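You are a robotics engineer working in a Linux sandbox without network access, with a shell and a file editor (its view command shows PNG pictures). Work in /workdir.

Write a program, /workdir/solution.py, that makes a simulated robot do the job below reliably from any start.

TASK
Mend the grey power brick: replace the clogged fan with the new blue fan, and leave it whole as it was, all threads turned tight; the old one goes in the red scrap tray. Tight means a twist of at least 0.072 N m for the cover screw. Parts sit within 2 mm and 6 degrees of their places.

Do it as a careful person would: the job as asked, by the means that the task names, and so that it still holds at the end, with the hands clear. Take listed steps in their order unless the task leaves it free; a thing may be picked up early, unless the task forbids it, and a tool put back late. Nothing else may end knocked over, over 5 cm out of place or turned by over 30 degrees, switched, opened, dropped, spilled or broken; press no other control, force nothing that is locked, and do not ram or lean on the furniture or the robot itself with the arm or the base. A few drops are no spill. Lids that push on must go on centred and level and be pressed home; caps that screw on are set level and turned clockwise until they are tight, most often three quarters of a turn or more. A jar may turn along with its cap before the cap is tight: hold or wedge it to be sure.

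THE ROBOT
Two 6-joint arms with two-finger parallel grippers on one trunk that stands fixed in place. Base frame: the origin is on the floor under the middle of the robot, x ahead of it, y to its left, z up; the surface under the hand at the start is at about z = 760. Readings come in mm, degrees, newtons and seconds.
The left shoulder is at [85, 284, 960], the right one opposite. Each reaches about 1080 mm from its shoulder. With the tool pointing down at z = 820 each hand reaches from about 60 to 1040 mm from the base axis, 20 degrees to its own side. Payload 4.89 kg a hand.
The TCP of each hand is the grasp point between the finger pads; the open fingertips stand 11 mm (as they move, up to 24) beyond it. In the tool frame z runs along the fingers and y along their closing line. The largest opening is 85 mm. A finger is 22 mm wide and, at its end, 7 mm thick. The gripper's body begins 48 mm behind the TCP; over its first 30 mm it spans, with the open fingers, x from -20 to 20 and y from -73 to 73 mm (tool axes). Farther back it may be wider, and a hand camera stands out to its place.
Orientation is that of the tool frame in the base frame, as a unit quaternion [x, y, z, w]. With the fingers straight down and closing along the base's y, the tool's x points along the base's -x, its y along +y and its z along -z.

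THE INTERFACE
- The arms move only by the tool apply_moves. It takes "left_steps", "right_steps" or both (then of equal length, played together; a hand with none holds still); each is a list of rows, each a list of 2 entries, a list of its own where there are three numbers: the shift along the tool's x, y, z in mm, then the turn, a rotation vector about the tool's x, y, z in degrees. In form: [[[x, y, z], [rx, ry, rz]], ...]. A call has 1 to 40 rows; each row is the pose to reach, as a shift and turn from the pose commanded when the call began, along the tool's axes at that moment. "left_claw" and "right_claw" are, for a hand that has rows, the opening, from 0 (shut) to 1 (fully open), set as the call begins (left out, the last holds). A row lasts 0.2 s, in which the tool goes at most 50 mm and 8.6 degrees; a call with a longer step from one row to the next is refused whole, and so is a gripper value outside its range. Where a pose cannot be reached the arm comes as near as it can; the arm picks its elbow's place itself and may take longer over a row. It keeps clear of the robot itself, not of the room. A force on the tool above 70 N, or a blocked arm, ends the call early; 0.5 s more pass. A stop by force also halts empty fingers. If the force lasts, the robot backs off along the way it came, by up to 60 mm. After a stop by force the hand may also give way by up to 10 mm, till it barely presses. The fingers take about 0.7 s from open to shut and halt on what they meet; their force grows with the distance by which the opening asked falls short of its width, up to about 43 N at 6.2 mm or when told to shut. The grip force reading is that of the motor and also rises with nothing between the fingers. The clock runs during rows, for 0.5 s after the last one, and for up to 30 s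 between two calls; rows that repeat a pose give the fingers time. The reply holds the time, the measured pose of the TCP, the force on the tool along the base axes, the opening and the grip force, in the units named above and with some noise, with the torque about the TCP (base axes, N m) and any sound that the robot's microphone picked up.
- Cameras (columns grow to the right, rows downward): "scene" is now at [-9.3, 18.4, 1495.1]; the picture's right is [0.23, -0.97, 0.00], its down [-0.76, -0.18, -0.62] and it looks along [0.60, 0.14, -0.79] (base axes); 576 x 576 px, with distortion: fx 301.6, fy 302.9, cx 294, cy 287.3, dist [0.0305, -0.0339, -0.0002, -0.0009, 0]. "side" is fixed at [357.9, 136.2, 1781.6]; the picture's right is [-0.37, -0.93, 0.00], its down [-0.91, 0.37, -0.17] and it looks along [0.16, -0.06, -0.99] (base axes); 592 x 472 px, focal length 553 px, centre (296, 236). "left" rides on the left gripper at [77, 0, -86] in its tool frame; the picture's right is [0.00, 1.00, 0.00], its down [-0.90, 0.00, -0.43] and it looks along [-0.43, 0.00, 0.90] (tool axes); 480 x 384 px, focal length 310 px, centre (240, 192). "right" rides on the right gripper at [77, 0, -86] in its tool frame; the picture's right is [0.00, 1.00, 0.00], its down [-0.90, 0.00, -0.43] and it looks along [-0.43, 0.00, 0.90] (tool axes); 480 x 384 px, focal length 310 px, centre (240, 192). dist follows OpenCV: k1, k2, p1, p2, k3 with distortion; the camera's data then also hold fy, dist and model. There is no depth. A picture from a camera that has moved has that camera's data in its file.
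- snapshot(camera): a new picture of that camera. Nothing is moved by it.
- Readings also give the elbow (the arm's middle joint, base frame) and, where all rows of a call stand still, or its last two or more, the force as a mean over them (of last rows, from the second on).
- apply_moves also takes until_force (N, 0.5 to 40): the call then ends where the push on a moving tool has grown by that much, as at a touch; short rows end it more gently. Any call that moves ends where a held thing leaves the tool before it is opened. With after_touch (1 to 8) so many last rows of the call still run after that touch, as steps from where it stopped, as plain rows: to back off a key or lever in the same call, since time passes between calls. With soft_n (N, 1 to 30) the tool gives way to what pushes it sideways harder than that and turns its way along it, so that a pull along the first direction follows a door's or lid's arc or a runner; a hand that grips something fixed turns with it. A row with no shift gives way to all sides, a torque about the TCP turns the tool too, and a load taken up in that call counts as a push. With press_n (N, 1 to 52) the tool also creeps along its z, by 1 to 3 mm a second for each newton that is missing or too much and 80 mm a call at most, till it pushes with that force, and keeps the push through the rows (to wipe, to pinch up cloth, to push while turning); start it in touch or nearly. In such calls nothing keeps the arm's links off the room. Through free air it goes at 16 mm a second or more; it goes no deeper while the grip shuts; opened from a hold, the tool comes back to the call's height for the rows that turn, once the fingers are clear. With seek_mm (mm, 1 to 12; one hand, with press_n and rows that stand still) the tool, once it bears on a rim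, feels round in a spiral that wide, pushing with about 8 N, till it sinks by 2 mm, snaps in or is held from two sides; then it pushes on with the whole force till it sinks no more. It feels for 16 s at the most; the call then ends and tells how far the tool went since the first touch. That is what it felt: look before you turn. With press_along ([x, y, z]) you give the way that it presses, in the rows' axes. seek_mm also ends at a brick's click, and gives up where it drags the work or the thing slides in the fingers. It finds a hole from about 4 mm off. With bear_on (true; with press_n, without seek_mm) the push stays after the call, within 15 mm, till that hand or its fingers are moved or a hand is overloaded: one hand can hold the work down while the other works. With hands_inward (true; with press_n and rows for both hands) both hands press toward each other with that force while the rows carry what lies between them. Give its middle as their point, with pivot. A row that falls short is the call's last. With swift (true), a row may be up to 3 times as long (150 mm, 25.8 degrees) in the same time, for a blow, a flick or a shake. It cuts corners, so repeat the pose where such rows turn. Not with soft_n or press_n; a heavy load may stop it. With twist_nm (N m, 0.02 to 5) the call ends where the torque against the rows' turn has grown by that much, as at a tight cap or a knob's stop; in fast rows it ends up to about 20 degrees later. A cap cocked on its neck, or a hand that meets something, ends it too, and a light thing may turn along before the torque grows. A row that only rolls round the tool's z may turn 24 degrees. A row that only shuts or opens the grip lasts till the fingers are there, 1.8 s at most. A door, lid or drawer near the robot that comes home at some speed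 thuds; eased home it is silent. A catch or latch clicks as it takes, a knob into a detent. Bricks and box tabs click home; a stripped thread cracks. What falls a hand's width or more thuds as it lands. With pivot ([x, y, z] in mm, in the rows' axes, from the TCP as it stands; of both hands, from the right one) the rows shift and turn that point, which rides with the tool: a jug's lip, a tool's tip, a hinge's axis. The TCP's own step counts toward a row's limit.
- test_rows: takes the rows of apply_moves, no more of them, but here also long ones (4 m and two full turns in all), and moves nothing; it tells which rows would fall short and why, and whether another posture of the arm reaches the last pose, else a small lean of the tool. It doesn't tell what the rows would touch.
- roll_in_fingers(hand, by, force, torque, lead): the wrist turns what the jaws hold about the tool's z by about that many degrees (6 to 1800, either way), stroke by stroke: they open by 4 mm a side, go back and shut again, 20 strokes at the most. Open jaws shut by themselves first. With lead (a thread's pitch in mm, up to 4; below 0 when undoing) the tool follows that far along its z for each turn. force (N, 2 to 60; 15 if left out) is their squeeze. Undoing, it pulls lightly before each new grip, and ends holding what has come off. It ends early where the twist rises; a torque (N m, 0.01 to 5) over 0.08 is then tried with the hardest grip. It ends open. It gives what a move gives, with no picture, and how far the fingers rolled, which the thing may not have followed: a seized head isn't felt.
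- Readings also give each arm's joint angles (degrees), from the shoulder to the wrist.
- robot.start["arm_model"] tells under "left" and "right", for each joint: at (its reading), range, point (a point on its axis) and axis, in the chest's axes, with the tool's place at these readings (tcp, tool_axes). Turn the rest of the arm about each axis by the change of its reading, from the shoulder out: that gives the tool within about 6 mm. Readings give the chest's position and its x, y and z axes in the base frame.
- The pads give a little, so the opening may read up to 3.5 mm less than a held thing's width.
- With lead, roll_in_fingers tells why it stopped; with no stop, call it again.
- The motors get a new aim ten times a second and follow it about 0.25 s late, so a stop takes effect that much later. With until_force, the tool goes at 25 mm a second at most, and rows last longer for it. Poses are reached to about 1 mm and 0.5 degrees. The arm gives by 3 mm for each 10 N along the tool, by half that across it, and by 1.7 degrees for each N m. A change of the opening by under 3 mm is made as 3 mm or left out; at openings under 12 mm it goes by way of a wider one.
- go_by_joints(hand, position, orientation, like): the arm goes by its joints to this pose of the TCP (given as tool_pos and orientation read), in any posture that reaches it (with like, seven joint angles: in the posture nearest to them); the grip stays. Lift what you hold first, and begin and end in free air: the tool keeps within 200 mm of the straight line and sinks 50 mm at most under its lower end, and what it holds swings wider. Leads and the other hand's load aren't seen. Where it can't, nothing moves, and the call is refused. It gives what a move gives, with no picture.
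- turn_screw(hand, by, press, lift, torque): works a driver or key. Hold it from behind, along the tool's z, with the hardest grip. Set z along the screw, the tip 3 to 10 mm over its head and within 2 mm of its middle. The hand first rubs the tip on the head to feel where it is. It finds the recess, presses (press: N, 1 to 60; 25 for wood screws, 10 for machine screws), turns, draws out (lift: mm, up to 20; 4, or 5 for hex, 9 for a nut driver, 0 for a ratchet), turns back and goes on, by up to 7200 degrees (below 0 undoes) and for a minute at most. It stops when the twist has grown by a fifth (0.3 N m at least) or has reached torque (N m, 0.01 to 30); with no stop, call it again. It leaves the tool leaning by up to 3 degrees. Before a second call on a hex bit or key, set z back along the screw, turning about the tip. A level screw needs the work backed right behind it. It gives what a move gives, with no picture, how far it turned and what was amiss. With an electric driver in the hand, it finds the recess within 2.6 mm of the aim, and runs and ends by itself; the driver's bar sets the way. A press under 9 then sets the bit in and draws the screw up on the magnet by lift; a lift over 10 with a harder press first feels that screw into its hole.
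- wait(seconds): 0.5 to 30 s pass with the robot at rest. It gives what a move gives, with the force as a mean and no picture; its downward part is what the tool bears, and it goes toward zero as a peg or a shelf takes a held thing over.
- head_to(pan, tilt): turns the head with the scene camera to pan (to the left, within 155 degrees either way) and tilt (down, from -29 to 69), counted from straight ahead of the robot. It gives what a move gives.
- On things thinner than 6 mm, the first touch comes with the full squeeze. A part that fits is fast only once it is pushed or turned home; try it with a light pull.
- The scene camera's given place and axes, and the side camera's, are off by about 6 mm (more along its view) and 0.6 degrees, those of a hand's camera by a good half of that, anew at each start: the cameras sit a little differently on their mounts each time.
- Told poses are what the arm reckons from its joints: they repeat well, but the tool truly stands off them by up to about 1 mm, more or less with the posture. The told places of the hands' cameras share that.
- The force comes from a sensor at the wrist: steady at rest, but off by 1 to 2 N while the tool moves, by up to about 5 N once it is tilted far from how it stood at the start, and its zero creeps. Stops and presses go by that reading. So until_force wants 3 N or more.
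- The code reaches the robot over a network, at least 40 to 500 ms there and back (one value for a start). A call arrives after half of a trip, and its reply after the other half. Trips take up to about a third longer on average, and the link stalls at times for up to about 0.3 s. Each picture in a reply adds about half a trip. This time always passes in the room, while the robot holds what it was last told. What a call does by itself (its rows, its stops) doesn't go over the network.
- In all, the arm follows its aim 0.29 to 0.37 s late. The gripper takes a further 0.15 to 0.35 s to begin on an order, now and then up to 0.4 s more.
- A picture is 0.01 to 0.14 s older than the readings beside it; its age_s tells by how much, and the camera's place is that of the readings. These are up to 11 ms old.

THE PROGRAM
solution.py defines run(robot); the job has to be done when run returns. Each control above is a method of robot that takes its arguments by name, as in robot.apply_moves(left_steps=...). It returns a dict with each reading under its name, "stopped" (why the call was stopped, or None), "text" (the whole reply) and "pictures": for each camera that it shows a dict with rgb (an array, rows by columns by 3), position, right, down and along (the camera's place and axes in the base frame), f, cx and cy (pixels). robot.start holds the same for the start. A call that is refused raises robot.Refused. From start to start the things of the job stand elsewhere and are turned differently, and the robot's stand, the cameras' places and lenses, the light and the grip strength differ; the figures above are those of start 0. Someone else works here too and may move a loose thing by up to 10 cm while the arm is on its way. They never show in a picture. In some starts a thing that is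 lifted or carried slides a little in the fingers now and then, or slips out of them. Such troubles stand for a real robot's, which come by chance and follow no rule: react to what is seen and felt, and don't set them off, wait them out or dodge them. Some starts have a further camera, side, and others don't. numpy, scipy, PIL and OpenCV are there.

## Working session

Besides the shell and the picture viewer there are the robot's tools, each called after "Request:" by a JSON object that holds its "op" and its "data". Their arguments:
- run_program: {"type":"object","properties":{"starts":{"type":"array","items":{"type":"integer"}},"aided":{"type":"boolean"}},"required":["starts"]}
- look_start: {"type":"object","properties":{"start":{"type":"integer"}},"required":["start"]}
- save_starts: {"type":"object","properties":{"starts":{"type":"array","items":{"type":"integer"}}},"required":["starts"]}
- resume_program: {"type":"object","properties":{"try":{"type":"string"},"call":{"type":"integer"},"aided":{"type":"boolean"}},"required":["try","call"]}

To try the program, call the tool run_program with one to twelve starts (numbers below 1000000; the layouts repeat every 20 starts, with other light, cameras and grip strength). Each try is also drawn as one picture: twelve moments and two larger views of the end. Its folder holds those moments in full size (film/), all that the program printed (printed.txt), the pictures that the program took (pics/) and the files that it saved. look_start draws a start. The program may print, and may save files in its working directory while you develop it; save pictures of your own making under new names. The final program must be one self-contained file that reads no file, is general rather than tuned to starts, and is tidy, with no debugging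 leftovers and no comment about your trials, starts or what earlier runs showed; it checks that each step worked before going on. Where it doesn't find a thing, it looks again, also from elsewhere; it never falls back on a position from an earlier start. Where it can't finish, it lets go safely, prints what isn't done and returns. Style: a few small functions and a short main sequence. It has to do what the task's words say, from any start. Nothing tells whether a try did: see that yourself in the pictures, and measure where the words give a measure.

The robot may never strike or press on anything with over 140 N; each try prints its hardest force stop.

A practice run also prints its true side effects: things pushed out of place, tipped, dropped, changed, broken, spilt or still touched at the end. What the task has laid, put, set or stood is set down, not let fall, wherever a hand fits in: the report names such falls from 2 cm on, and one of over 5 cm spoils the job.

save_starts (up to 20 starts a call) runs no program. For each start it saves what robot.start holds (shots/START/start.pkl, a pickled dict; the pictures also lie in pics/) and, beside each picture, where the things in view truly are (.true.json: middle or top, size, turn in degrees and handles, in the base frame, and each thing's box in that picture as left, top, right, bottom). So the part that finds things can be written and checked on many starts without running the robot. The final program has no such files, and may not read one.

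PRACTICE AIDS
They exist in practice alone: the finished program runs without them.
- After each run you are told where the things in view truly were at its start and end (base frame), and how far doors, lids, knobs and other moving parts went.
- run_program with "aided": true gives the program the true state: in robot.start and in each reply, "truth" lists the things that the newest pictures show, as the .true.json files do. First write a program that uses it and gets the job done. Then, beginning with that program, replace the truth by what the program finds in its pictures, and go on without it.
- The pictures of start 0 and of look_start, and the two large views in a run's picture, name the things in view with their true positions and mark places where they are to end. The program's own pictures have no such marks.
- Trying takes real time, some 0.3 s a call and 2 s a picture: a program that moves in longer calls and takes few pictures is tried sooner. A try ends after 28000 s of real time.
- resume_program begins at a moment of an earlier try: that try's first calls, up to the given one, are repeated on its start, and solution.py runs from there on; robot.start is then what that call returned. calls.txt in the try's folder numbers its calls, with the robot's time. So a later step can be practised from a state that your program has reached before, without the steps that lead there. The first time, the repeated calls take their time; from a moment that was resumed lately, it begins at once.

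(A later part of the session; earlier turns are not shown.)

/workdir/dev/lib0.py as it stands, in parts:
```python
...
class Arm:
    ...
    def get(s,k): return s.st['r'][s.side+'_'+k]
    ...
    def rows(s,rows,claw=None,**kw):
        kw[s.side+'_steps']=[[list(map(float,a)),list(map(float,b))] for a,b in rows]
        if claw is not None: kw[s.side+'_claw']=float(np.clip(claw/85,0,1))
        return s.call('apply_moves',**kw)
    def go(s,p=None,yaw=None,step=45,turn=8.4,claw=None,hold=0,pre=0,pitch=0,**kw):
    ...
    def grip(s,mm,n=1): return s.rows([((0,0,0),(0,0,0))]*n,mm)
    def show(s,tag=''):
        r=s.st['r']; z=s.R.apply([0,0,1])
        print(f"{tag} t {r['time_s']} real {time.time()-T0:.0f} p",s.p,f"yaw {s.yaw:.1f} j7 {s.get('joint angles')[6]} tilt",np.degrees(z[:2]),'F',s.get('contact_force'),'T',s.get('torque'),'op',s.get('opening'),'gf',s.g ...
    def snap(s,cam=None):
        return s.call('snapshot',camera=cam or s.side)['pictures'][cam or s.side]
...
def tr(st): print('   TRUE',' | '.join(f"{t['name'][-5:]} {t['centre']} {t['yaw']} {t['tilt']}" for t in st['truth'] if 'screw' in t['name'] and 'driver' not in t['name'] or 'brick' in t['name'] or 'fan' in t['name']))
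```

```bash
cd /workdir; ls runs; head -8 runs/015*/printed.txt; tail -1 runs/015*/calls.txt; ls runs/015*/pics/*.png | xargs -n1 basename | xargs
```

```text
002_start0
003_start0
004_start0
005_start0
006_start0
007_start0
008_start0
009_start0
010_start0
011_start0
012_start0
013_start0
014_start0
015_start0
set t 368.5 real 60 p [860.3 340.3 785.6] yaw -135.9 j7 -143.6 tilt [-10.55 -10.28] F [-0.8, 1.1, 0.9] T [-0.12, -0.12, 0.06] op 45.1 gf 42.0 stopped in row 13 (left hand): the force on the tool changed by as much as was asked; the  
 t 376.0 real 74 p [742.9 197.6 819.5] yaw -136.1 j7 -133.6 tilt [-10.6  -10.15] F [-0.7, 0.9, 0.3] T [-0.12, -0.13, 0.06] op 52.3 gf 0.1  
grip t 378.3 real 77 p [742.9 197.6 819.8] yaw -136.1 j7 -133.6 tilt [-10.56 -10.26] F [-0.8, 0.8, 0.9] T [-0.09, -0.12, 0.05] op 40.1 gf 42.4  
pull t 380.0 real 80 p [743.  197.6 821.6] yaw -136.1 j7 -133.6 tilt [-10.56 -10.26] F [-0.5, 0.9, 0.1] T [-0.12, -0.1, 0.04] op 40.1 gf 42.5  
pull t 381.8 real 82 p [743.  197.7 823. ] yaw -136.1 j7 -133.6 tilt [-10.56 -10.26] F [-0.6, 1.1, -0.3] T [-0.15, -0.09, 0.05] op 40.1 gf 42.4  
pull t 383.5 real 85 p [742.9 197.5 824.9] yaw -136.1 j7 -133.6 tilt [-10.56 -10.26] F [-0.4, 0.8, -0.4] T [-0.12, -0.07, 0.02] op 40.1 gf 42.0  
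   TRUE brick [761.0, 216.0, 778.0] -136.0 0 | e fan [681.0, 106.0, 765.0] 23.0 0 | cover [561.0, -20.0, 770.0] -136.0 0 | d fan [736.0, 191.0, 800.0] -136.0 0 | brick [1143.0, 237.0, 780.0] -138.0 0
set t 392.3 real 99 p [799.8 380.7 789.7] yaw -136.0 j7 -147.1 tilt [-10.77 -10.35] F [-1.1, 0.8, 1.2] T [-0.08, -0.16, 0.05] op 40.1 gf 41.8 stopped in row 9 (left hand): the force on the tool changed by as much as was asked; the c 
214 413.7 s apply_moves
220_right.png 227_left.png 229_left.png 232_left.png 237_left.png 239_right.png 246_left.png 251_left.png 253_left.png 255_left.png 258_left.png
```

```bash
cd /workdir; ls runs | tail -5; ls runs/015_start0/pics | grep png | tail -30; cat dev/lib0.py; cat dev/e1.py; cat dev/mk.py
```

```text
011_start0
012_start0
013_start0
014_start0
015_start0
220_right.png
227_left.png
229_left.png
232_left.png
237_left.png
239_right.png
246_left.png
251_left.png
253_left.png
255_left.png
258_left.png
import numpy as np, cv2, pickle, os, time
from scipy.spatial.transform import Rotation as Rot
np.set_printoptions(precision=2,suppress=True,linewidth=160)
T0=time.time()
def down(yaw, pitch=0):
    return Rot.from_euler('z',yaw,degrees=True)*Rot.from_quat([0,1,0,0])*Rot.from_euler('y',pitch,degrees=True)
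def ext(w): return 24-(56.9-np.sqrt(57.15**2-(w/2-5.5)**2))
def wrap(a,m=360): return (a+m/2)%m-m/2
class Arm:
    def __init__(s,robot,side,st):
        s.robot,s.side,s.st=robot,side,st; s.sg=1 if side=='left' else -1
        s.base=np.array([60.,420*s.sg])
    @property
    def p(s): return np.array(s.st['r'][s.side+'_tool_pos'],float)
    @property
    def R(s): return Rot.from_quat(s.st['r'][s.side+'_orientation'])
    @property
    def yaw(s):
        j=s.get('joint angles'); y0=s.sg*(j[6]-j[0]); y=s.R.apply([0,1,0])
        return y0+wrap(np.degrees(np.arctan2(-y[0],y[1]))-y0)
    def heading(s,p):
        d=np.array(p[:2])-s.base
        return np.degrees(np.arctan2(d[1],d[0])+s.sg*np.arcsin(134/np.linalg.norm(d)))
    def get(s,k): return s.st['r'][s.side+'_'+k]
    def call(s,name,**kw):
        r=getattr(s.robot,name)(**kw)
        if 'time_s' in r: s.st['r']=r
        if 'truth' in r and r['truth']: s.st['truth']=r['truth']
        return r
    def rows(s,rows,claw=None,**kw):
        kw[s.side+'_steps']=[[list(map(float,a)),list(map(float,b))] for a,b in rows]
        if claw is not None: kw[s.side+'_claw']=float(np.clip(claw/85,0,1))
        return s.call('apply_moves',**kw)
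    def go(s,p=None,yaw=None,step=45,turn=8.4,claw=None,hold=0,pre=0,pitch=0,**kw):
        p0,y0,R0=s.p,s.yaw,s.R
        p=p0 if p is None else np.array(p,float); yaw=y0 if yaw is None else yaw
        tilt=(down(y0).inv()*R0).as_rotvec(degrees=True); t1=np.array([0,pitch,0.])
        n=int(max(1,np.ceil(np.linalg.norm(p-p0)/step),np.ceil((abs(yaw-y0)+np.linalg.norm(tilt-t1))/turn)))
        rows=[((0,0,0),(0,0,0))]*pre
        for i in range(1,n+1):
            f=i/n
            Rt=down(y0+f*(yaw-y0))*Rot.from_rotvec(tilt*(1-f)+t1*f,degrees=True)
            rows.append((R0.inv().apply(p-p0)*f,(R0.inv()*Rt).as_rotvec(degrees=True)))
        return s.rows(rows+rows[-1:]*hold,claw,**kw)
    def roll(s,by,rise=0,step=24,claw=None,pre=0,hold=0,**kw):
        n=int(np.ceil(abs(by)/step))
        rows=[((0,0,0),(0,0,0))]*pre+[((0,0,-rise*i/n),(0,0,by*i/n)) for i in range(1,n+1)]
        return s.rows(rows+rows[-1:]*hold,claw,**kw)
    def grip(s,mm,n=1): return s.rows([((0,0,0),(0,0,0))]*n,mm)
    def show(s,tag=''):
        r=s.st['r']; z=s.R.apply([0,0,1])
        print(f"{tag} t {r['time_s']} real {time.time()-T0:.0f} p",s.p,f"yaw {s.yaw:.1f} j7 {s.get('joint angles')[6]} tilt",np.degrees(z[:2]),'F',s.get('contact_force'),'T',s.get('torque'),'op',s.get('opening'),'gf',s.get('grasp_force'),(r['stopped'] or '')[:90], {k:v for k,v in r.items() if not k.startswith(('left','right','chest','head','stopped')) and k not in ('time_s','text','pictures','truth','arm_model')} or '',flush=True)
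    def snap(s,cam=None):
        return s.call('snapshot',camera=cam or s.side)['pictures'][cam or s.side]
def things(truth,name):
    return [t for t in truth if t['name']==name]
def tr(st): print('   TRUE',' | '.join(f"{t['name'][-5:]} {t['centre']} {t['yaw']} {t['tilt']}" for t in st['truth'] if 'screw' in t['name'] and 'driver' not in t['name'] or 'brick' in t['name'] or 'fan' in t['name']))
def views(L,c,z,ys=(-46,44,134)):
    for y in ys:
        L.go([*c,z],y,claw=85,turn=24,swift=True,hold=1); L.snap()
def pull(L,R,st):
    for i in range(10):
        L.rows([(L.R.inv().apply([0,0,i]),(0,0,0)) for i in (.7,1.4,2,2,2)]); L.show('pull')
        if i>1 and L.get('contact_force')[2]>-1.5: break
    L.snap(); tr(st)
def run(robot):
    st={'r':robot.start,'truth':robot.start['truth']}
    L=Arm(robot,'left',st); R=Arm(robot,'right',st)
    B=np.array([761,216.]); u=np.array([np.cos(np.radians(-136)),np.sin(np.radians(-136))])
    c=np.array([735.6,191])
    h=np.array([860,340.])
    L.go([*h,860],pitch=-15); L.go([*h,795],pitch=-15,step=20); L.go([*h,775],pitch=-15,step=1,until_force=4); L.show('set')
    L.grip(56,2); L.go([*h,850]); L.snap()
    L.go([*(c-20*u),865],claw=52); L.snap()
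    g=c-9.5*u
    L.go([*g,850],pitch=-15); L.go([*g,795.5+ext(40)*np.cos(.26)+11*np.sin(.26)],step=10,pitch=-15); L.show(); L.snap()
    L.grip(0,2); L.show('grip')
    pull(L,R,st)
    L.go([*g,860],pitch=-15); R.snap()
    h=np.array([800,380.])
    L.go([*h,860],pitch=-15); L.go([*h,795],pitch=-15,step=20); L.go([*h,775],pitch=-15,step=1,until_force=4); L.show('set')
    L.grip(56,2); L.go([*h,850]); L.snap()
    R.grip(85,2); R.go([*(B+120*u),870],44,pitch=-30); R.go([500,-300,1050],44)
    views(L,c,835,(-136,-46,44))
    L.go([*c,860],-46,turn=24,swift=True,hold=1); L.go([*(c+[-14,14]),825],-46,pitch=-35); L.snap()
    L.go([*c,870],0)
    print([t for t in st['truth'] if 'fan' in t['name'] or 'brick' in t['name'] or 'top' in t or 'hood' in t['name']])
import sys,cv2,numpy as np,glob
# usage: mk.py out scale cols files...
out,sc,cols=sys.argv[1],float(sys.argv[2]),int(sys.argv[3])
ims=[]
for f in sys.argv[4:]:
    crop=None
    if '@' in f: f,c=f.split('@'); crop=list(map(int,c.split(',')))
    im=cv2.imread(f)
    if crop: im=im[crop[1]:crop[3],crop[0]:crop[2]]
    im=cv2.resize(im,None,fx=sc,fy=sc,interpolation=cv2.INTER_CUBIC if sc>1 else cv2.INTER_AREA)
    cv2.putText(im,f.split('/')[-1][:-4],(3,14),0,0.5,(0,255,255),1); ims.append(im)
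H=max(i.shape[0] for i in ims);W=max(i.shape[1] for i in ims)
rows=(len(ims)+cols-1)//cols
M=np.zeros((rows*H,cols*W,3),np.uint8)
for k,i in enumerate(ims): M[k//cols*H:k//cols*H+i.shape[0],k%cols*W:k%cols*W+i.shape[1]]=i
cv2.imwrite(out,M)
```

```bash
cd /workdir; P=runs/015_start0/pics; python3 dev/mk.py /tmp/a.png 1.3 3 $P/227_left.png $P/229_left.png $P/246_left.png $P/251_left.png $P/253_left.png $P/258_left.png; tail -5 runs/015_start0/calls.txt; tail -5 runs/015_start0/printed.txt
```

```text
210 407.3 s snapshot
211 409.1 s apply_moves
212 410.8 s apply_moves
213 410.9 s snapshot
214 413.7 s apply_moves
pull t 381.8 real 82 p [743.  197.7 823. ] yaw -136.1 j7 -133.6 tilt [-10.56 -10.26] F [-0.6, 1.1, -0.3] T [-0.15, -0.09, 0.05] op 40.1 gf 42.4  
pull t 383.5 real 85 p [742.9 197.5 824.9] yaw -136.1 j7 -133.6 tilt [-10.56 -10.26] F [-0.4, 0.8, -0.4] T [-0.12, -0.07, 0.02] op 40.1 gf 42.0  
   TRUE brick [761.0, 216.0, 778.0] -136.0 0 | e fan [681.0, 106.0, 765.0] 23.0 0 | cover [561.0, -20.0, 770.0] -136.0 0 | d fan [736.0, 191.0, 800.0] -136.0 0 | brick [1143.0, 237.0, 780.0] -138.0 0
set t 392.3 real 99 p [799.8 380.7 789.7] yaw -136.0 j7 -147.1 tilt [-10.77 -10.35] F [-1.1, 0.8, 1.2] T [-0.08, -0.16, 0.05] op 40.1 gf 41.8 stopped in row 9 (left hand): the force on the tool changed by as much as was asked; the c 
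[{'name': 'grey power brick', 'centre': [761.0, 216.0, 777.0], 'size': [170.0, 58.0, 35.0], 'yaw': -136.0, 'tilt': 0, 'foot_top_z': [760.0, 795.0]}, {'name': 'new blue fan', 'centre': [681.0, 106.0, 765.0], 'size': [40.0, 40.0, 10.0], 'yaw': 23.0, 'tilt': 0, 'foot_top_z': [760.0, 770.0]}, {'name': 'brick cover', 'centre': [561.0, -20.0, 770.0], 'size': [170.0, 58.0, 21.0], 'yaw': -136.0, 'tilt': 0, 'foot_top_z': [760.0, 781.0]}, {'name': 'air hood', 'centre': [859.0, 340.0, 765.0], 'size': [61.0, 45.0, 9.0], 'yaw': -136.0, 'tilt': 0, 'foot_top_z': [760.0, 769.0]}, {'name': 'clogged fan', 'centre': [793.0, 374.0, 765.0], 'size': [40.0, 40.0, 10.0], 'yaw': -136.0, 'tilt': 0, 'foot_top_z': [760.0, 770.0]}, {'name': 'scrap', 'top': [387.0, -52.0, 764.0], 'size': [104.0, 79.0], 'yaw': -138.0}]
```

View /tmp/a.png

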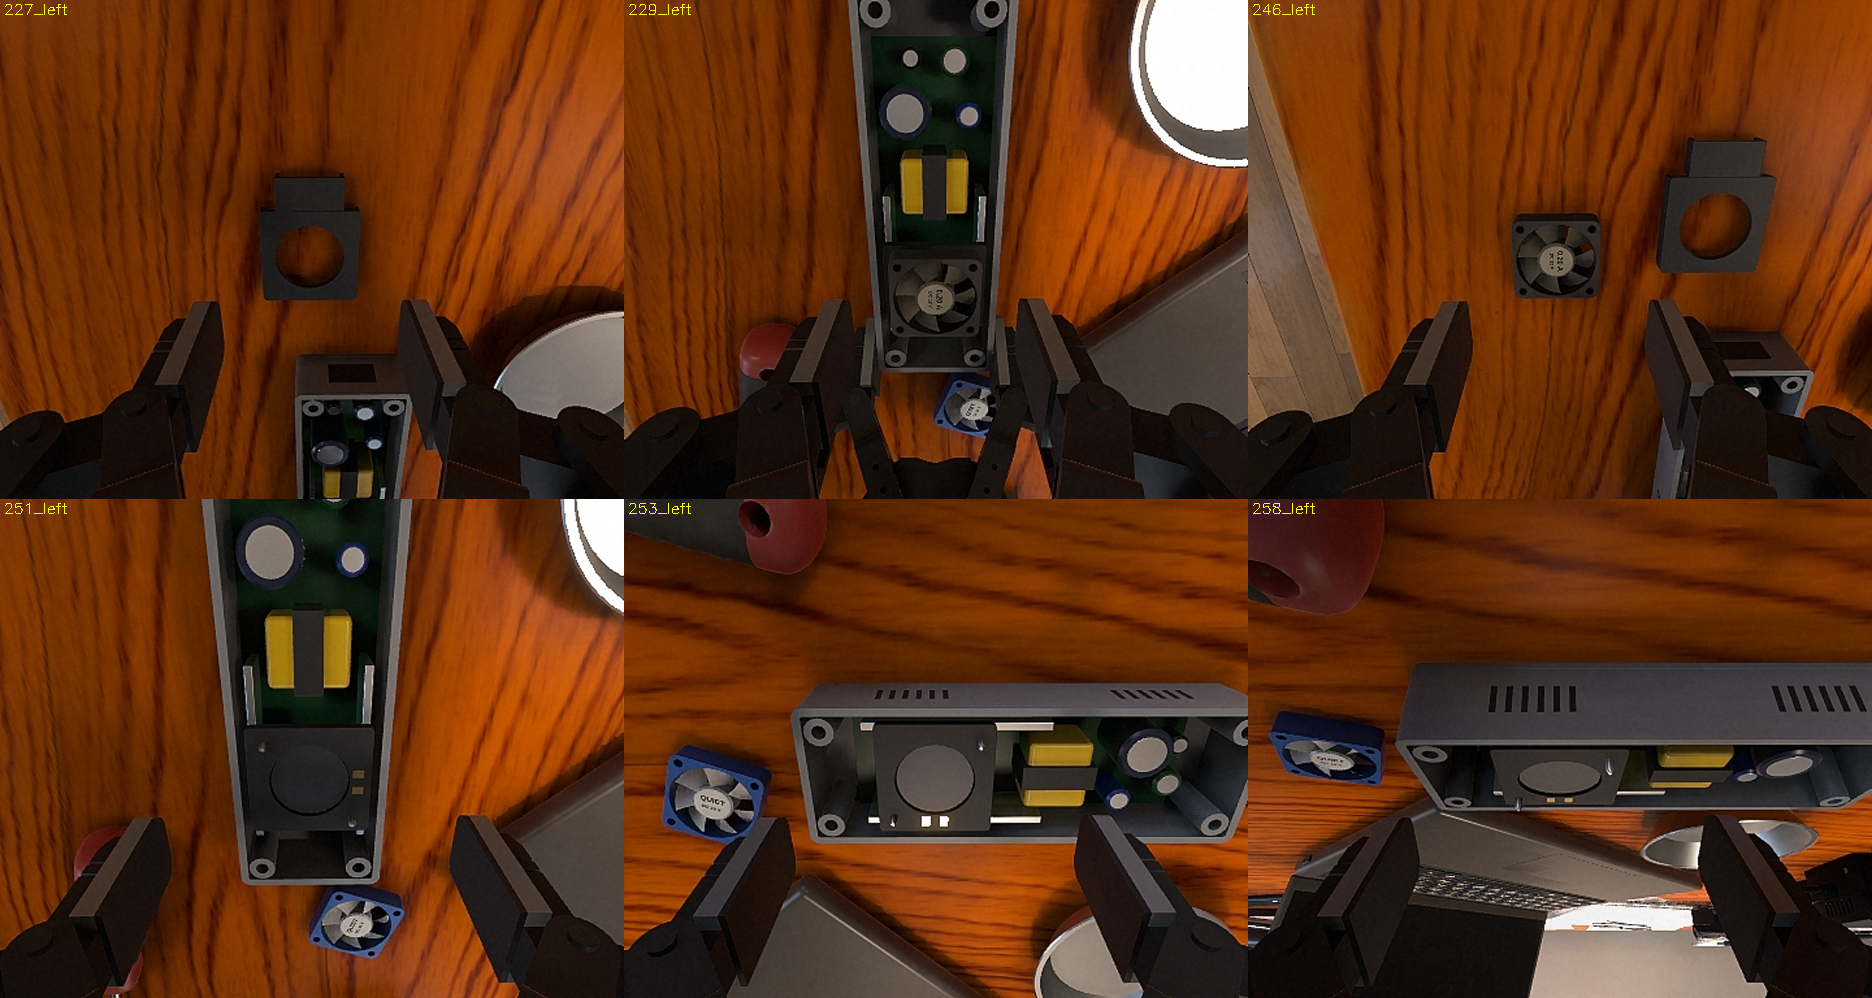

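```bash
cd /workdir; P=runs/015_start0/pics; python3 dev/mk.py /tmp/a.png 4 3 $P/251_left.png@165,150,315,280 $P/253_left.png@165,145,315,275 $P/255_left.png@165,150,315,280 $P/229_left.png@165,170,315,300 $P/246_left.png@165,140,315,270 $P/253_left.png@0,165,150,295 $P/258_left.png@165,140,315,270 $P/258_left.png@0,130,150,260 $P/227_left.png@165,120,315,250
```

```text
(no output)
```

View /tmp/a.png

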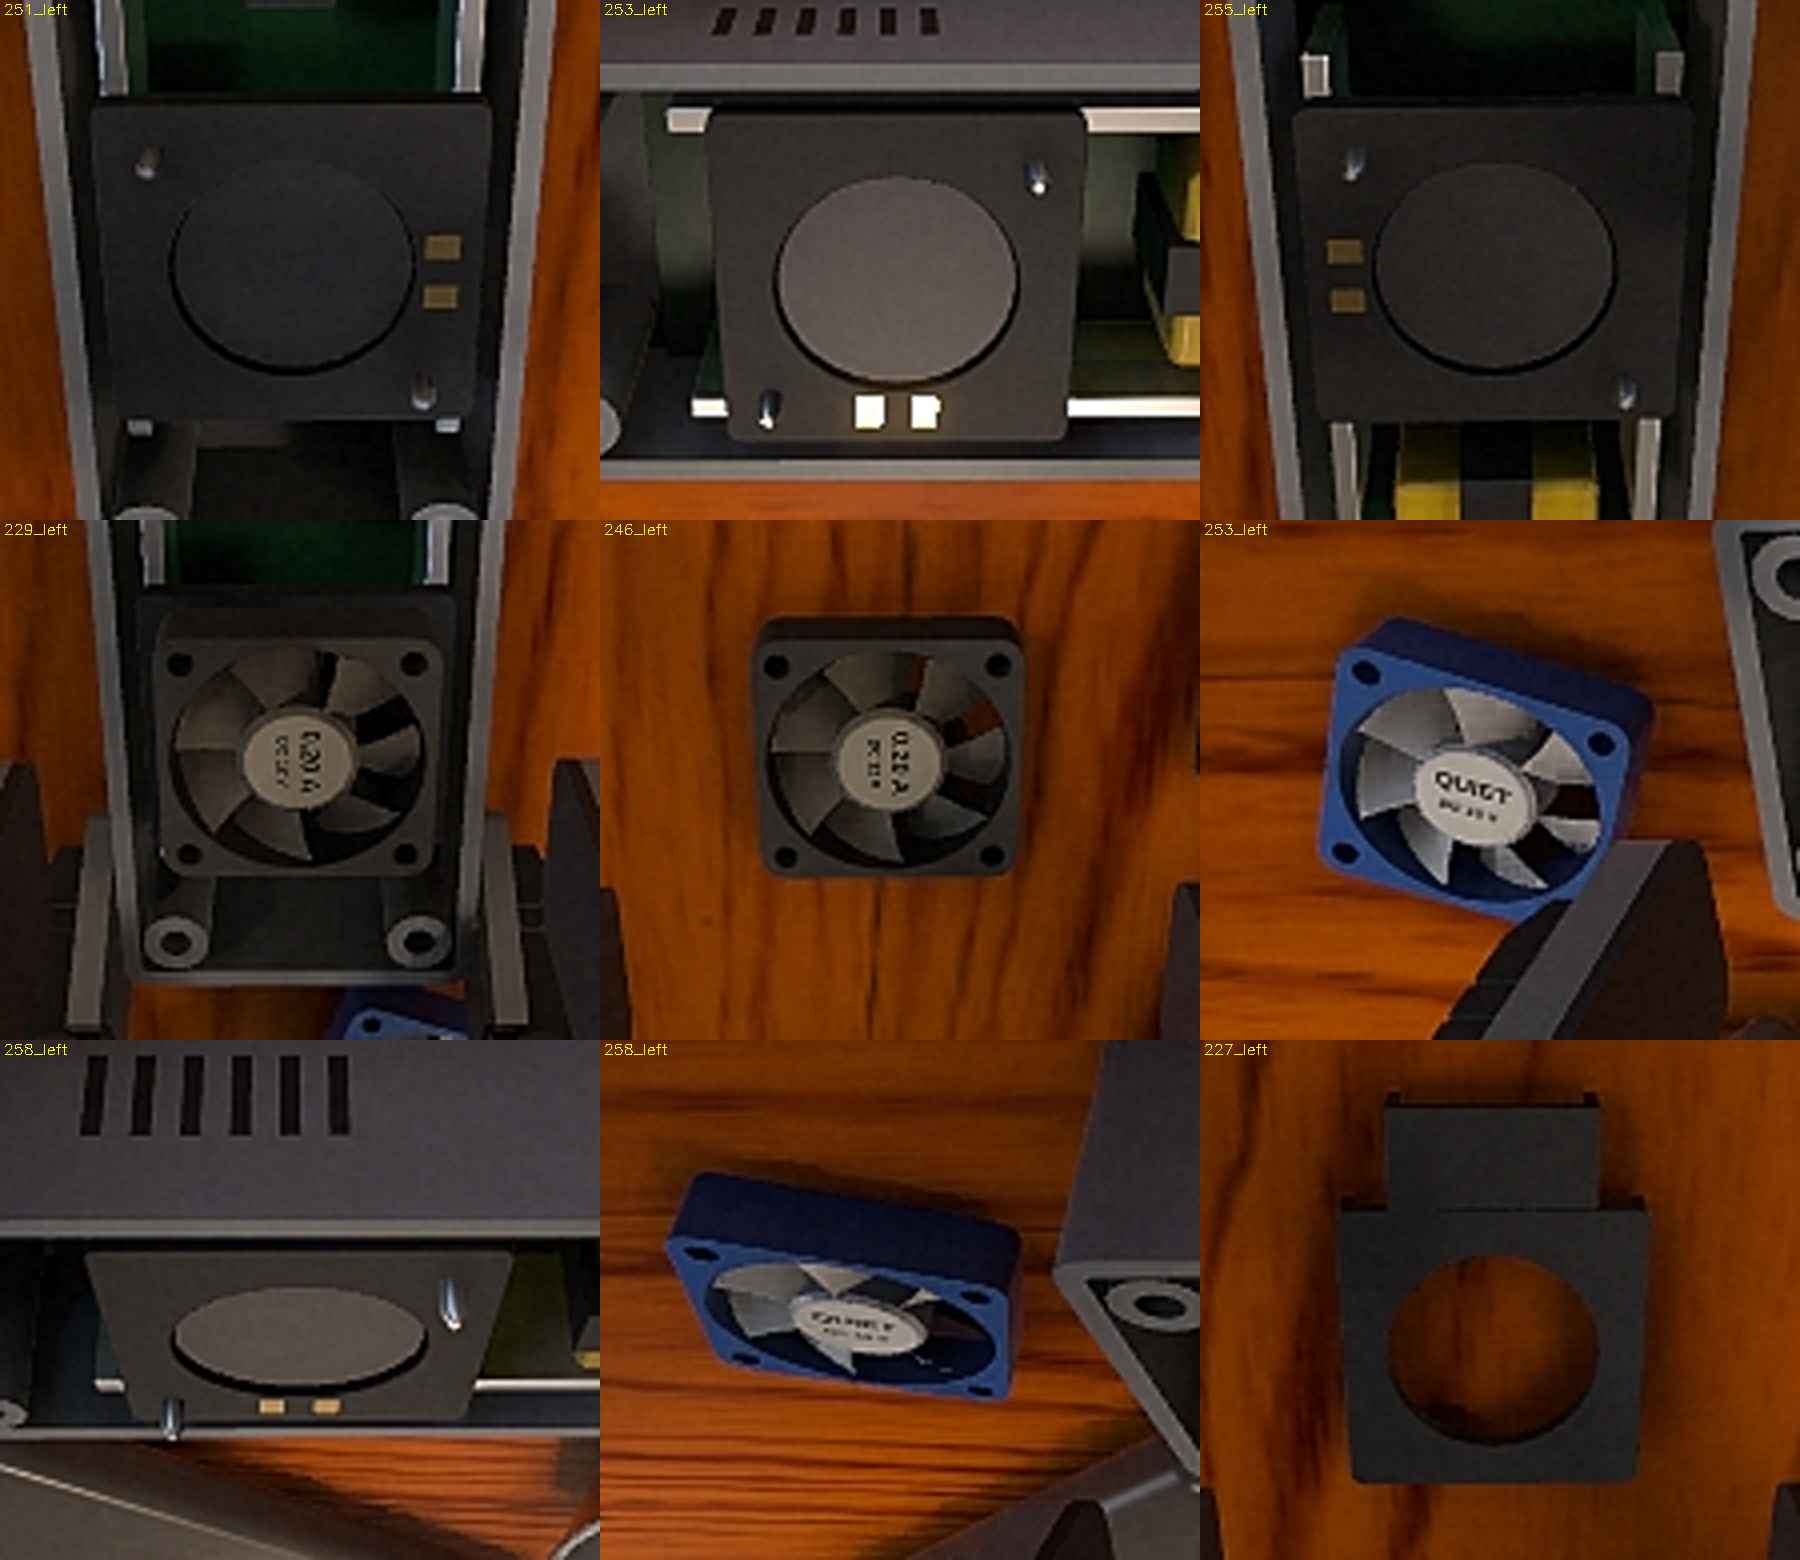

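```bash
cd /workdir; cat > dev/e2.py <<'EOF'
def exact(L,p,yaw,**kw):
    L.go(p,yaw,**kw)
    for i in range(3):
        if np.abs(L.p-p)[:2].max()<0.3: break
        L.go(p,yaw)
def run(robot):
    st={'r':robot.start,'truth':robot.start.get('truth')}
    L=Arm(robot,'left',st); R=Arm(robot,'right',st)
    B=np.array([761,216.]); u=np.array([np.cos(np.radians(-136)),np.sin(np.radians(-136))])
    c=np.array([735.6,191]); f=np.array([681,106.])
    for y in (113,23,-67,-157):
        L.go([*f,815],y,claw=85,turn=24,swift=True,hold=1); L.snap()
    L.go([*f,815],23,claw=54,turn=24,swift=True,hold=1); L.snap()
    exact(L,np.array([*f,784.3]),23,step=10); L.show(); L.snap()
    L.grip(0,2); L.show('grip'); L.snap()
    L.go([*f,850],step=20); L.snap(); L.show('up'); tr(st)
    L.go([*c,850],-136,turn=16,swift=True,hold=1); L.snap()
    exact(L,np.array([*c,824]),-136,step=10); L.snap(); L.show('over'); tr(st)
    L.go([*c,808],step=1,until_force=4); L.show('set'); L.snap(); tr(st)
EOF
cat dev/lib0.py dev/e2.py > solution.py
```

```text
(no output)
```

Request:
{"op": "resume_program", "data": {"try": "015_start0", "call": 214, "aided": true}}

```text
start 0: the program ran to its end; ended at 439 s after 22 calls; force stops 0; side effects: gb fan is still touched; picture: runs/016_start0/film.png
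truly, at the start (base frame, mm): grey power brick middle [759.0, 216.0, 777.0], turned -137.0 degrees; new blue fan middle [681.0, 106.0, 765.0], turned 23.0 degrees; brick cover middle [759.0, 216.0, 797.0], turned -137.0 degrees; cover screw middle [801.0, 282.0, 799.0], turned -137.0 degrees; cover screw middle [828.0, 253.0, 799.0], turned -137.0 degrees; cover screw middle [690.0, 178.0, 799.0], turned -137.0 degrees; cover screw middle [718.0, 149.0, 799.0], turned -137.0 degrees; scrap top [387.0, -52.0, 764.0], turned -138.0 degrees; laptop power button middle [726.0, -90.0, 769.0], slid to -0.0 (shut 0.0, open 2.0); red scrap tray middle [387.0, -52.0, 771.0], turned -138.0 degrees; cleaning cloth middle [553.0, -272.0, 761.0], its own corners [[540.0, -159.0, 761.0], [442.0, -281.0, 761.0], [563.0, -382.0, 761.0], [661.0, -259.0, 761.0]], 100% lying open; cross screwdriver middle [563.0, 175.0, 775.0], turned -149.0 degrees; laptop lid middle [878.0, -166.0, 881.0], turned to 108.1 degrees (shut 0.0, open 125.0); pen middle [647.0, -364.0, 765.0], turned -127.0 degrees; stapler arm middle [749.0, -383.0, 801.0], turned to -0.0 degrees (shut 0.0, open 9.0); laptop middle [885.0, -21.0, 768.0], turned 177.0 degrees
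truly, at the end (base frame, mm): grey power brick middle [761.0, 215.0, 777.0], turned -136.0 degrees; new blue fan middle [736.0, 191.0, 795.0], turned -136.0 degrees; brick cover middle [561.0, -20.0, 770.0], turned -136.0 degrees; air hood middle [859.0, 340.0, 765.0], turned -136.0 degrees; cover screw middle [602.0, 47.0, 773.0], turned 72.0 degrees; cover screw middle [492.0, -58.0, 773.0], turned 68.0 degrees; cover screw middle [519.0, -87.0, 773.0], turned 51.0 degrees; clogged fan middle [793.0, 374.0, 765.0], turned -136.0 degrees; scrap top [387.0, -52.0, 764.0], turned -138.0 degrees; cross screwdriver middle [563.0, 175.0, 775.0], turned -149.0 degrees; parts dish middle [902.0, 173.0, 770.0], turned -135.0 degrees; laptop middle [885.0, -21.0, 768.0], turned 177.0 degrees; cleaning cloth middle [553.0, -272.0, 761.0], its own corners [[540.0, -159.0, 761.0], [442.0, -281.0, 761.0], [563.0, -382.0, 761.0], [661.0, -259.0, 761.0]], 100% lying open; pen middle [647.0, -364.0, 765.0], turned -127.0 degrees; stapler arm middle [749.0, -383.0, 801.0], turned to -0.0 degrees (shut 0.0, open 9.0); stapler middle [750.0, -382.0, 776.0], turned -123.0 degrees
truly, parts that move: laptop power button slides from 0 (shut) to 2 (open) mm: -0 at the start, -0 to -0 on the way, -0 at the end; laptop lid turns from 0 (shut) to 125 (open) degrees: 108.1 at the start, 108.1 to 108.1 on the way, 108.1 at the end; stapler arm turns from 0 (shut) to 9 (open) degrees: -0 at the start, -0 to -0 on the way, -0 at the end; blower rotor turns from 0 (shut) to 360 (open) degrees: -0 at the start, -0 to -0 on the way, -0 at the end
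 t 425.9 real 76 p [680.7 106.1 783.9] yaw 23.0 j7 38.8 tilt [0.09 0.14] F [0.2, 0.0, 0.3] T [-0.01, -0.01, 0.02] op 54.0 gf 0.1  
grip t 428.5 real 78 p [680.5 105.9 784.2] yaw 23.0 j7 38.8 tilt [-0.11 -0.02] F [0.0, -0.2, 0.6] T [0.03, -0.02, 0.02] op 40.1 gf 42.3  
up t 430.2 real 81 p [681.2 106.4 849.7] yaw 23.0 j7 38.7 tilt [-0.11 -0.02] F [-0.2, 0.4, -0.4] T [-0.04, -0.05, 0.0] op 40.1 gf 43.2  
   TRUE brick [761.0, 216.0, 777.0] -136.0 0 | e fan [682.0, 107.0, 831.0] 23.0 0 | cover [561.0, -20.0, 770.0] -136.0 0 | screw [602.0, 47.0, 773.0] 72.0 0 | screw [629.0, 18.0, 773.0] 40.0 0 | d fan [793.0, 374.0, 765.0] -136.0 0
over t 434.9 real 86 p [735.6 190.8 824. ] yaw -136.0 j7 -128.0 tilt [-0.19  0.17] F [0.0, 0.2, 0.7] T [-0.02, -0.02, 0.01] op 40.1 gf 43.2  
   TRUE brick [761.0, 216.0, 777.0] -136.0 0 | e fan [736.0, 191.0, 805.0] -136.0 0 | cover [561.0, -20.0, 770.0] -136.0 0 | d fan [793.0, 374.0, 765.0] -136.0 0
set t 438.5 real 89 p [735.7 190.9 814.1] yaw -136.0 j7 -128.0 tilt [-0.19  0.17] F [-0.1, 0.2, 0.8] T [-0.03, -0.03, 0.04] op 40.1 gf 42.9 stopped in row 14 (left hand): the force on the tool changed by as much as was asked; the  
   TRUE brick [761.0, 215.0, 777.0] -136.0 0 | e fan [736.0, 191.0, 795.0] -136.0 0 | cover [561.0, -20.0, 770.0] -136.0 0 | d fan [793.0, 374.0, 765.0] -136.0 0
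```

```bash
cd /workdir; cat > dev/e2.py <<'EOF'
def exact(L,p,yaw,**kw):
    L.go(p,yaw,**kw)
    for i in range(3):
        if np.abs(L.p-p)[:2].max()<0.3: break
        L.go(p,yaw)
def trh(st): print('   ',[(t['name'],t['centre'],t['yaw'],t['tilt']) for t in st['truth'] if 'hood' in t['name'] or 'blue' in t['name'] or 'grey' in t['name']])
def run(robot):
    st={'r':robot.start,'truth':robot.start.get('truth')}
    L=Arm(robot,'left',st); R=Arm(robot,'right',st)
    B=np.array([761,216.]); u=np.array([np.cos(np.radians(-136)),np.sin(np.radians(-136))])
    c=np.array([735.6,191]); h=np.array([853.2,334.4])
    L.grip(56,2); L.go([*c,850],step=20); L.snap()
    L.go([*h,850],-136,claw=60); L.go([*h,815],step=20); L.snap()
    exact(L,np.array([*h,783.6]),-136,step=10); L.show(); L.snap()
    L.grip(0,2); L.show('grip'); L.snap()
    L.go([*h,860],step=20); L.snap(); L.show('up'); trh(st)
    L.go([*c,860],-136,hold=1); L.snap()
    exact(L,np.array([*c,828]),-136,step=10); L.snap(); L.show('over'); trh(st)
    L.go([*c,812],step=1,until_force=4); L.show('set'); L.snap(); trh(st)
    for i in range(8):
        L.rows([((0,0,i),(0,0,0)) for i in (.5,1,1.5,1.5,1.5)]); L.show('push')
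        if L.get('contact_force')[2]>30: break
    L.snap(); trh(st)
EOF
cat dev/lib0.py dev/e2.py > solution.py; tail -1 runs/016_start0/calls.txt
```

```text
236 438.6 s snapshot
```

Request:
{"op": "resume_program", "data": {"try": "016_start0", "call": 236, "aided": true}}

```text
start 0: the program ran to its end; ended at 477 s after 33 calls; force stops 0; side effects: gb duct is still touched; picture: runs/017_start0/film.png
truly, at the start (base frame, mm): grey power brick middle [759.0, 216.0, 777.0], turned -137.0 degrees; new blue fan middle [681.0, 106.0, 765.0], turned 23.0 degrees; brick cover middle [759.0, 216.0, 797.0], turned -137.0 degrees; cover screw middle [801.0, 282.0, 799.0], turned -137.0 degrees; cover screw middle [828.0, 253.0, 799.0], turned -137.0 degrees; cover screw middle [690.0, 178.0, 799.0], turned -137.0 degrees; cover screw middle [718.0, 149.0, 799.0], turned -137.0 degrees; scrap top [387.0, -52.0, 764.0], turned -138.0 degrees; laptop power button middle [726.0, -90.0, 769.0], slid to -0.0 (shut 0.0, open 2.0); red scrap tray middle [387.0, -52.0, 771.0], turned -138.0 degrees; cleaning cloth middle [553.0, -272.0, 761.0], its own corners [[540.0, -159.0, 761.0], [442.0, -281.0, 761.0], [563.0, -382.0, 761.0], [661.0, -259.0, 761.0]], 100% lying open; cross screwdriver middle [563.0, 175.0, 775.0], turned -149.0 degrees; laptop lid middle [878.0, -166.0, 881.0], turned to 108.1 degrees (shut 0.0, open 125.0); pen middle [647.0, -364.0, 765.0], turned -127.0 degrees; stapler arm middle [749.0, -383.0, 801.0], turned to -0.0 degrees (shut 0.0, open 9.0); laptop middle [885.0, -21.0, 768.0], turned 177.0 degrees
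truly, at the end (base frame, mm): grey power brick middle [763.0, 216.0, 777.0], turned -136.0 degrees; new blue fan middle [738.0, 192.0, 795.0], turned -135.0 degrees; brick cover middle [561.0, -20.0, 770.0], turned -136.0 degrees; air hood middle [743.0, 196.0, 800.0], turned -136.0 degrees; cover screw middle [602.0, 47.0, 773.0], turned 72.0 degrees; cover screw middle [492.0, -58.0, 773.0], turned 68.0 degrees; cover screw middle [519.0, -87.0, 773.0], turned 51.0 degrees; clogged fan middle [793.0, 374.0, 765.0], turned -136.0 degrees; scrap top [387.0, -52.0, 764.0], turned -138.0 degrees; cross screwdriver middle [563.0, 175.0, 775.0], turned -149.0 degrees; parts dish middle [902.0, 173.0, 770.0], turned -135.0 degrees; laptop middle [885.0, -21.0, 768.0], turned 177.0 degrees; cleaning cloth middle [553.0, -272.0, 761.0], its own corners [[540.0, -159.0, 761.0], [442.0, -281.0, 761.0], [563.0, -382.0, 761.0], [661.0, -259.0, 761.0]], 100% lying open; pen middle [647.0, -364.0, 765.0], turned -127.0 degrees; stapler arm middle [749.0, -383.0, 801.0], turned to -0.0 degrees (shut 0.0, open 9.0); stapler middle [750.0, -382.0, 776.0], turned -123.0 degrees
truly, parts that move: laptop power button slides from 0 (shut) to 2 (open) mm: -0 at the start, -0 to -0 on the way, -0 at the end; laptop lid turns from 0 (shut) to 125 (open) degrees: 108.1 at the start, 108.1 to 108.1 on the way, 108.1 at the end; stapler arm turns from 0 (shut) to 9 (open) degrees: -0 at the start, -0 to -0 on the way, -0 at the end
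39.4 tilt [-0.09  0.21] F [0.3, 0.0, 0.0] T [0.0, 0.04, 0.01] op 59.5 gf 0.1  
grip t 451.5 real 36 p [853.9 333.6 783.7] yaw -136.2 j7 -139.6 tilt [-0.04  0.11] F [0.2, 0.2, -0.1] T [-0.01, 0.02, 0.01] op 45.1 gf 42.5  
up t 453.2 real 39 p [852.7 335.1 859.4] yaw -136.1 j7 -139.8 tilt [ 0.23 -0.28] F [-0.1, 0.0, -0.6] T [0.0, -0.04, 0.0] op 45.1 gf 42.9  
    [('grey power brick', [761.0, 215.0, 777.0], -136.0, 0), ('new blue fan', [735.0, 191.0, 795.0], -136.0, 0), ('air hood', [858.0, 340.0, 840.0], -136.0, 1)]
over t 459.9 real 48 p [735.5 191.6 827.9] yaw -136.2 j7 -128.3 tilt [0.06 0.15] F [0.2, -0.4, -0.1] T [0.06, 0.0, 0.01] op 45.1 gf 42.4  
    [('grey power brick', [761.0, 215.0, 777.0], -136.0, 0), ('new blue fan', [735.0, 191.0, 795.0], -136.0, 0), ('air hood', [741.0, 197.0, 809.0], -136.0, 0)]
set t 462.3 real 51 p [736.1 190.5 823.3] yaw -136.2 j7 -128.2 tilt [0.06 0.15] F [0.2, -0.5, 1.0] T [0.08, 0.05, 0.01] op 45.1 gf 42.7 stopped in row 8 (left hand): the force on the tool changed by as much as was asked; the c 
    [('grey power brick', [761.0, 215.0, 777.0], -136.0, 0), ('new blue fan', [735.0, 191.0, 795.0], -136.0, 0), ('air hood', [742.0, 196.0, 805.0], -136.0, 0)]
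push t 464.2 real 54 p [736.  191.5 823.4] yaw -136.2 j7 -128.3 tilt [-0.15  0.06] F [-0.5, 0.3, 4.4] T [-0.04, 0.06, 0.0] op 45.1 gf 42.5  
push t 466.0 real 56 p [736.1 191.6 823.5] yaw -135.7 j7 -127.8 tilt [0.06 0.15] F [-1.0, 0.8, 7.0] T [0.0, 0.18, 0.0] op 45.1 gf 42.6  
push t 467.7 real 59 p [736.3 191.5 823.5] yaw -135.7 j7 -127.9 tilt [-0.04  0.11] F [-1.6, 0.6, 11.1] T [0.0, 0.27, -0.01] op 45.1 gf 42.3  
push t 469.4 real 61 p [736.5 191.5 823.2] yaw -135.7 j7 -127.9 tilt [-0.04  0.11] F [-2.2, 1.6, 13.3] T [-0.08, 0.34, -0.01] op 45.1 gf 42.5  
push t 471.2 real 64 p [736.4 191.4 823. ] yaw -135.7 j7 -127.9 tilt [ 0.15 -0.06] F [0.2, 0.7, 13.6] T [-0.04, 0.29, 0.0] op 45.1 gf 41.8  
push t 472.9 real 67 p [736.4 191.4 821.2] yaw -135.7 j7 -127.9 tilt [ 0.3  -0.13] F [1.2, 1.1, 12.9] T [-0.14, 0.19, 0.01] op 45.1 gf 42.8  
push t 474.6 real 71 p [736.8 190.9 818.6] yaw -135.7 j7 -127.7 tilt [0.57 0.11] F [-3.2, 0.3, 17.0] T [0.22, -0.2, 0.07] op 45.1 gf 43.5  
push t 476.4 real 73 p [736.7 190.8 818.4] yaw -135.6 j7 -127.5 tilt [1.02 0.54] F [-0.9, -0.5, 14.0] T [0.26, -0.24, 0.02] op 45.1 gf 42.2  
    [('grey power brick', [763.0, 216.0, 777.0], -136.0, 0), ('new blue fan', [738.0, 192.0, 795.0], -135.0, 1), ('air hood', [743.0, 196.0, 800.0], -136.0, 5)]
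```

```bash
cd /workdir; P=runs/017_start0/pics; ls $P | grep png | tr '\n' ' '; python3 dev/mk.py /tmp/a.png 1.3 3 $(ls $P/*left.png | tail -8)
```

```text
286_left.png 289_left.png 292_left.png 297_left.png 299_left.png 301_left.png 303_left.png 309_left.png 311_left.png 320_left.png 
```

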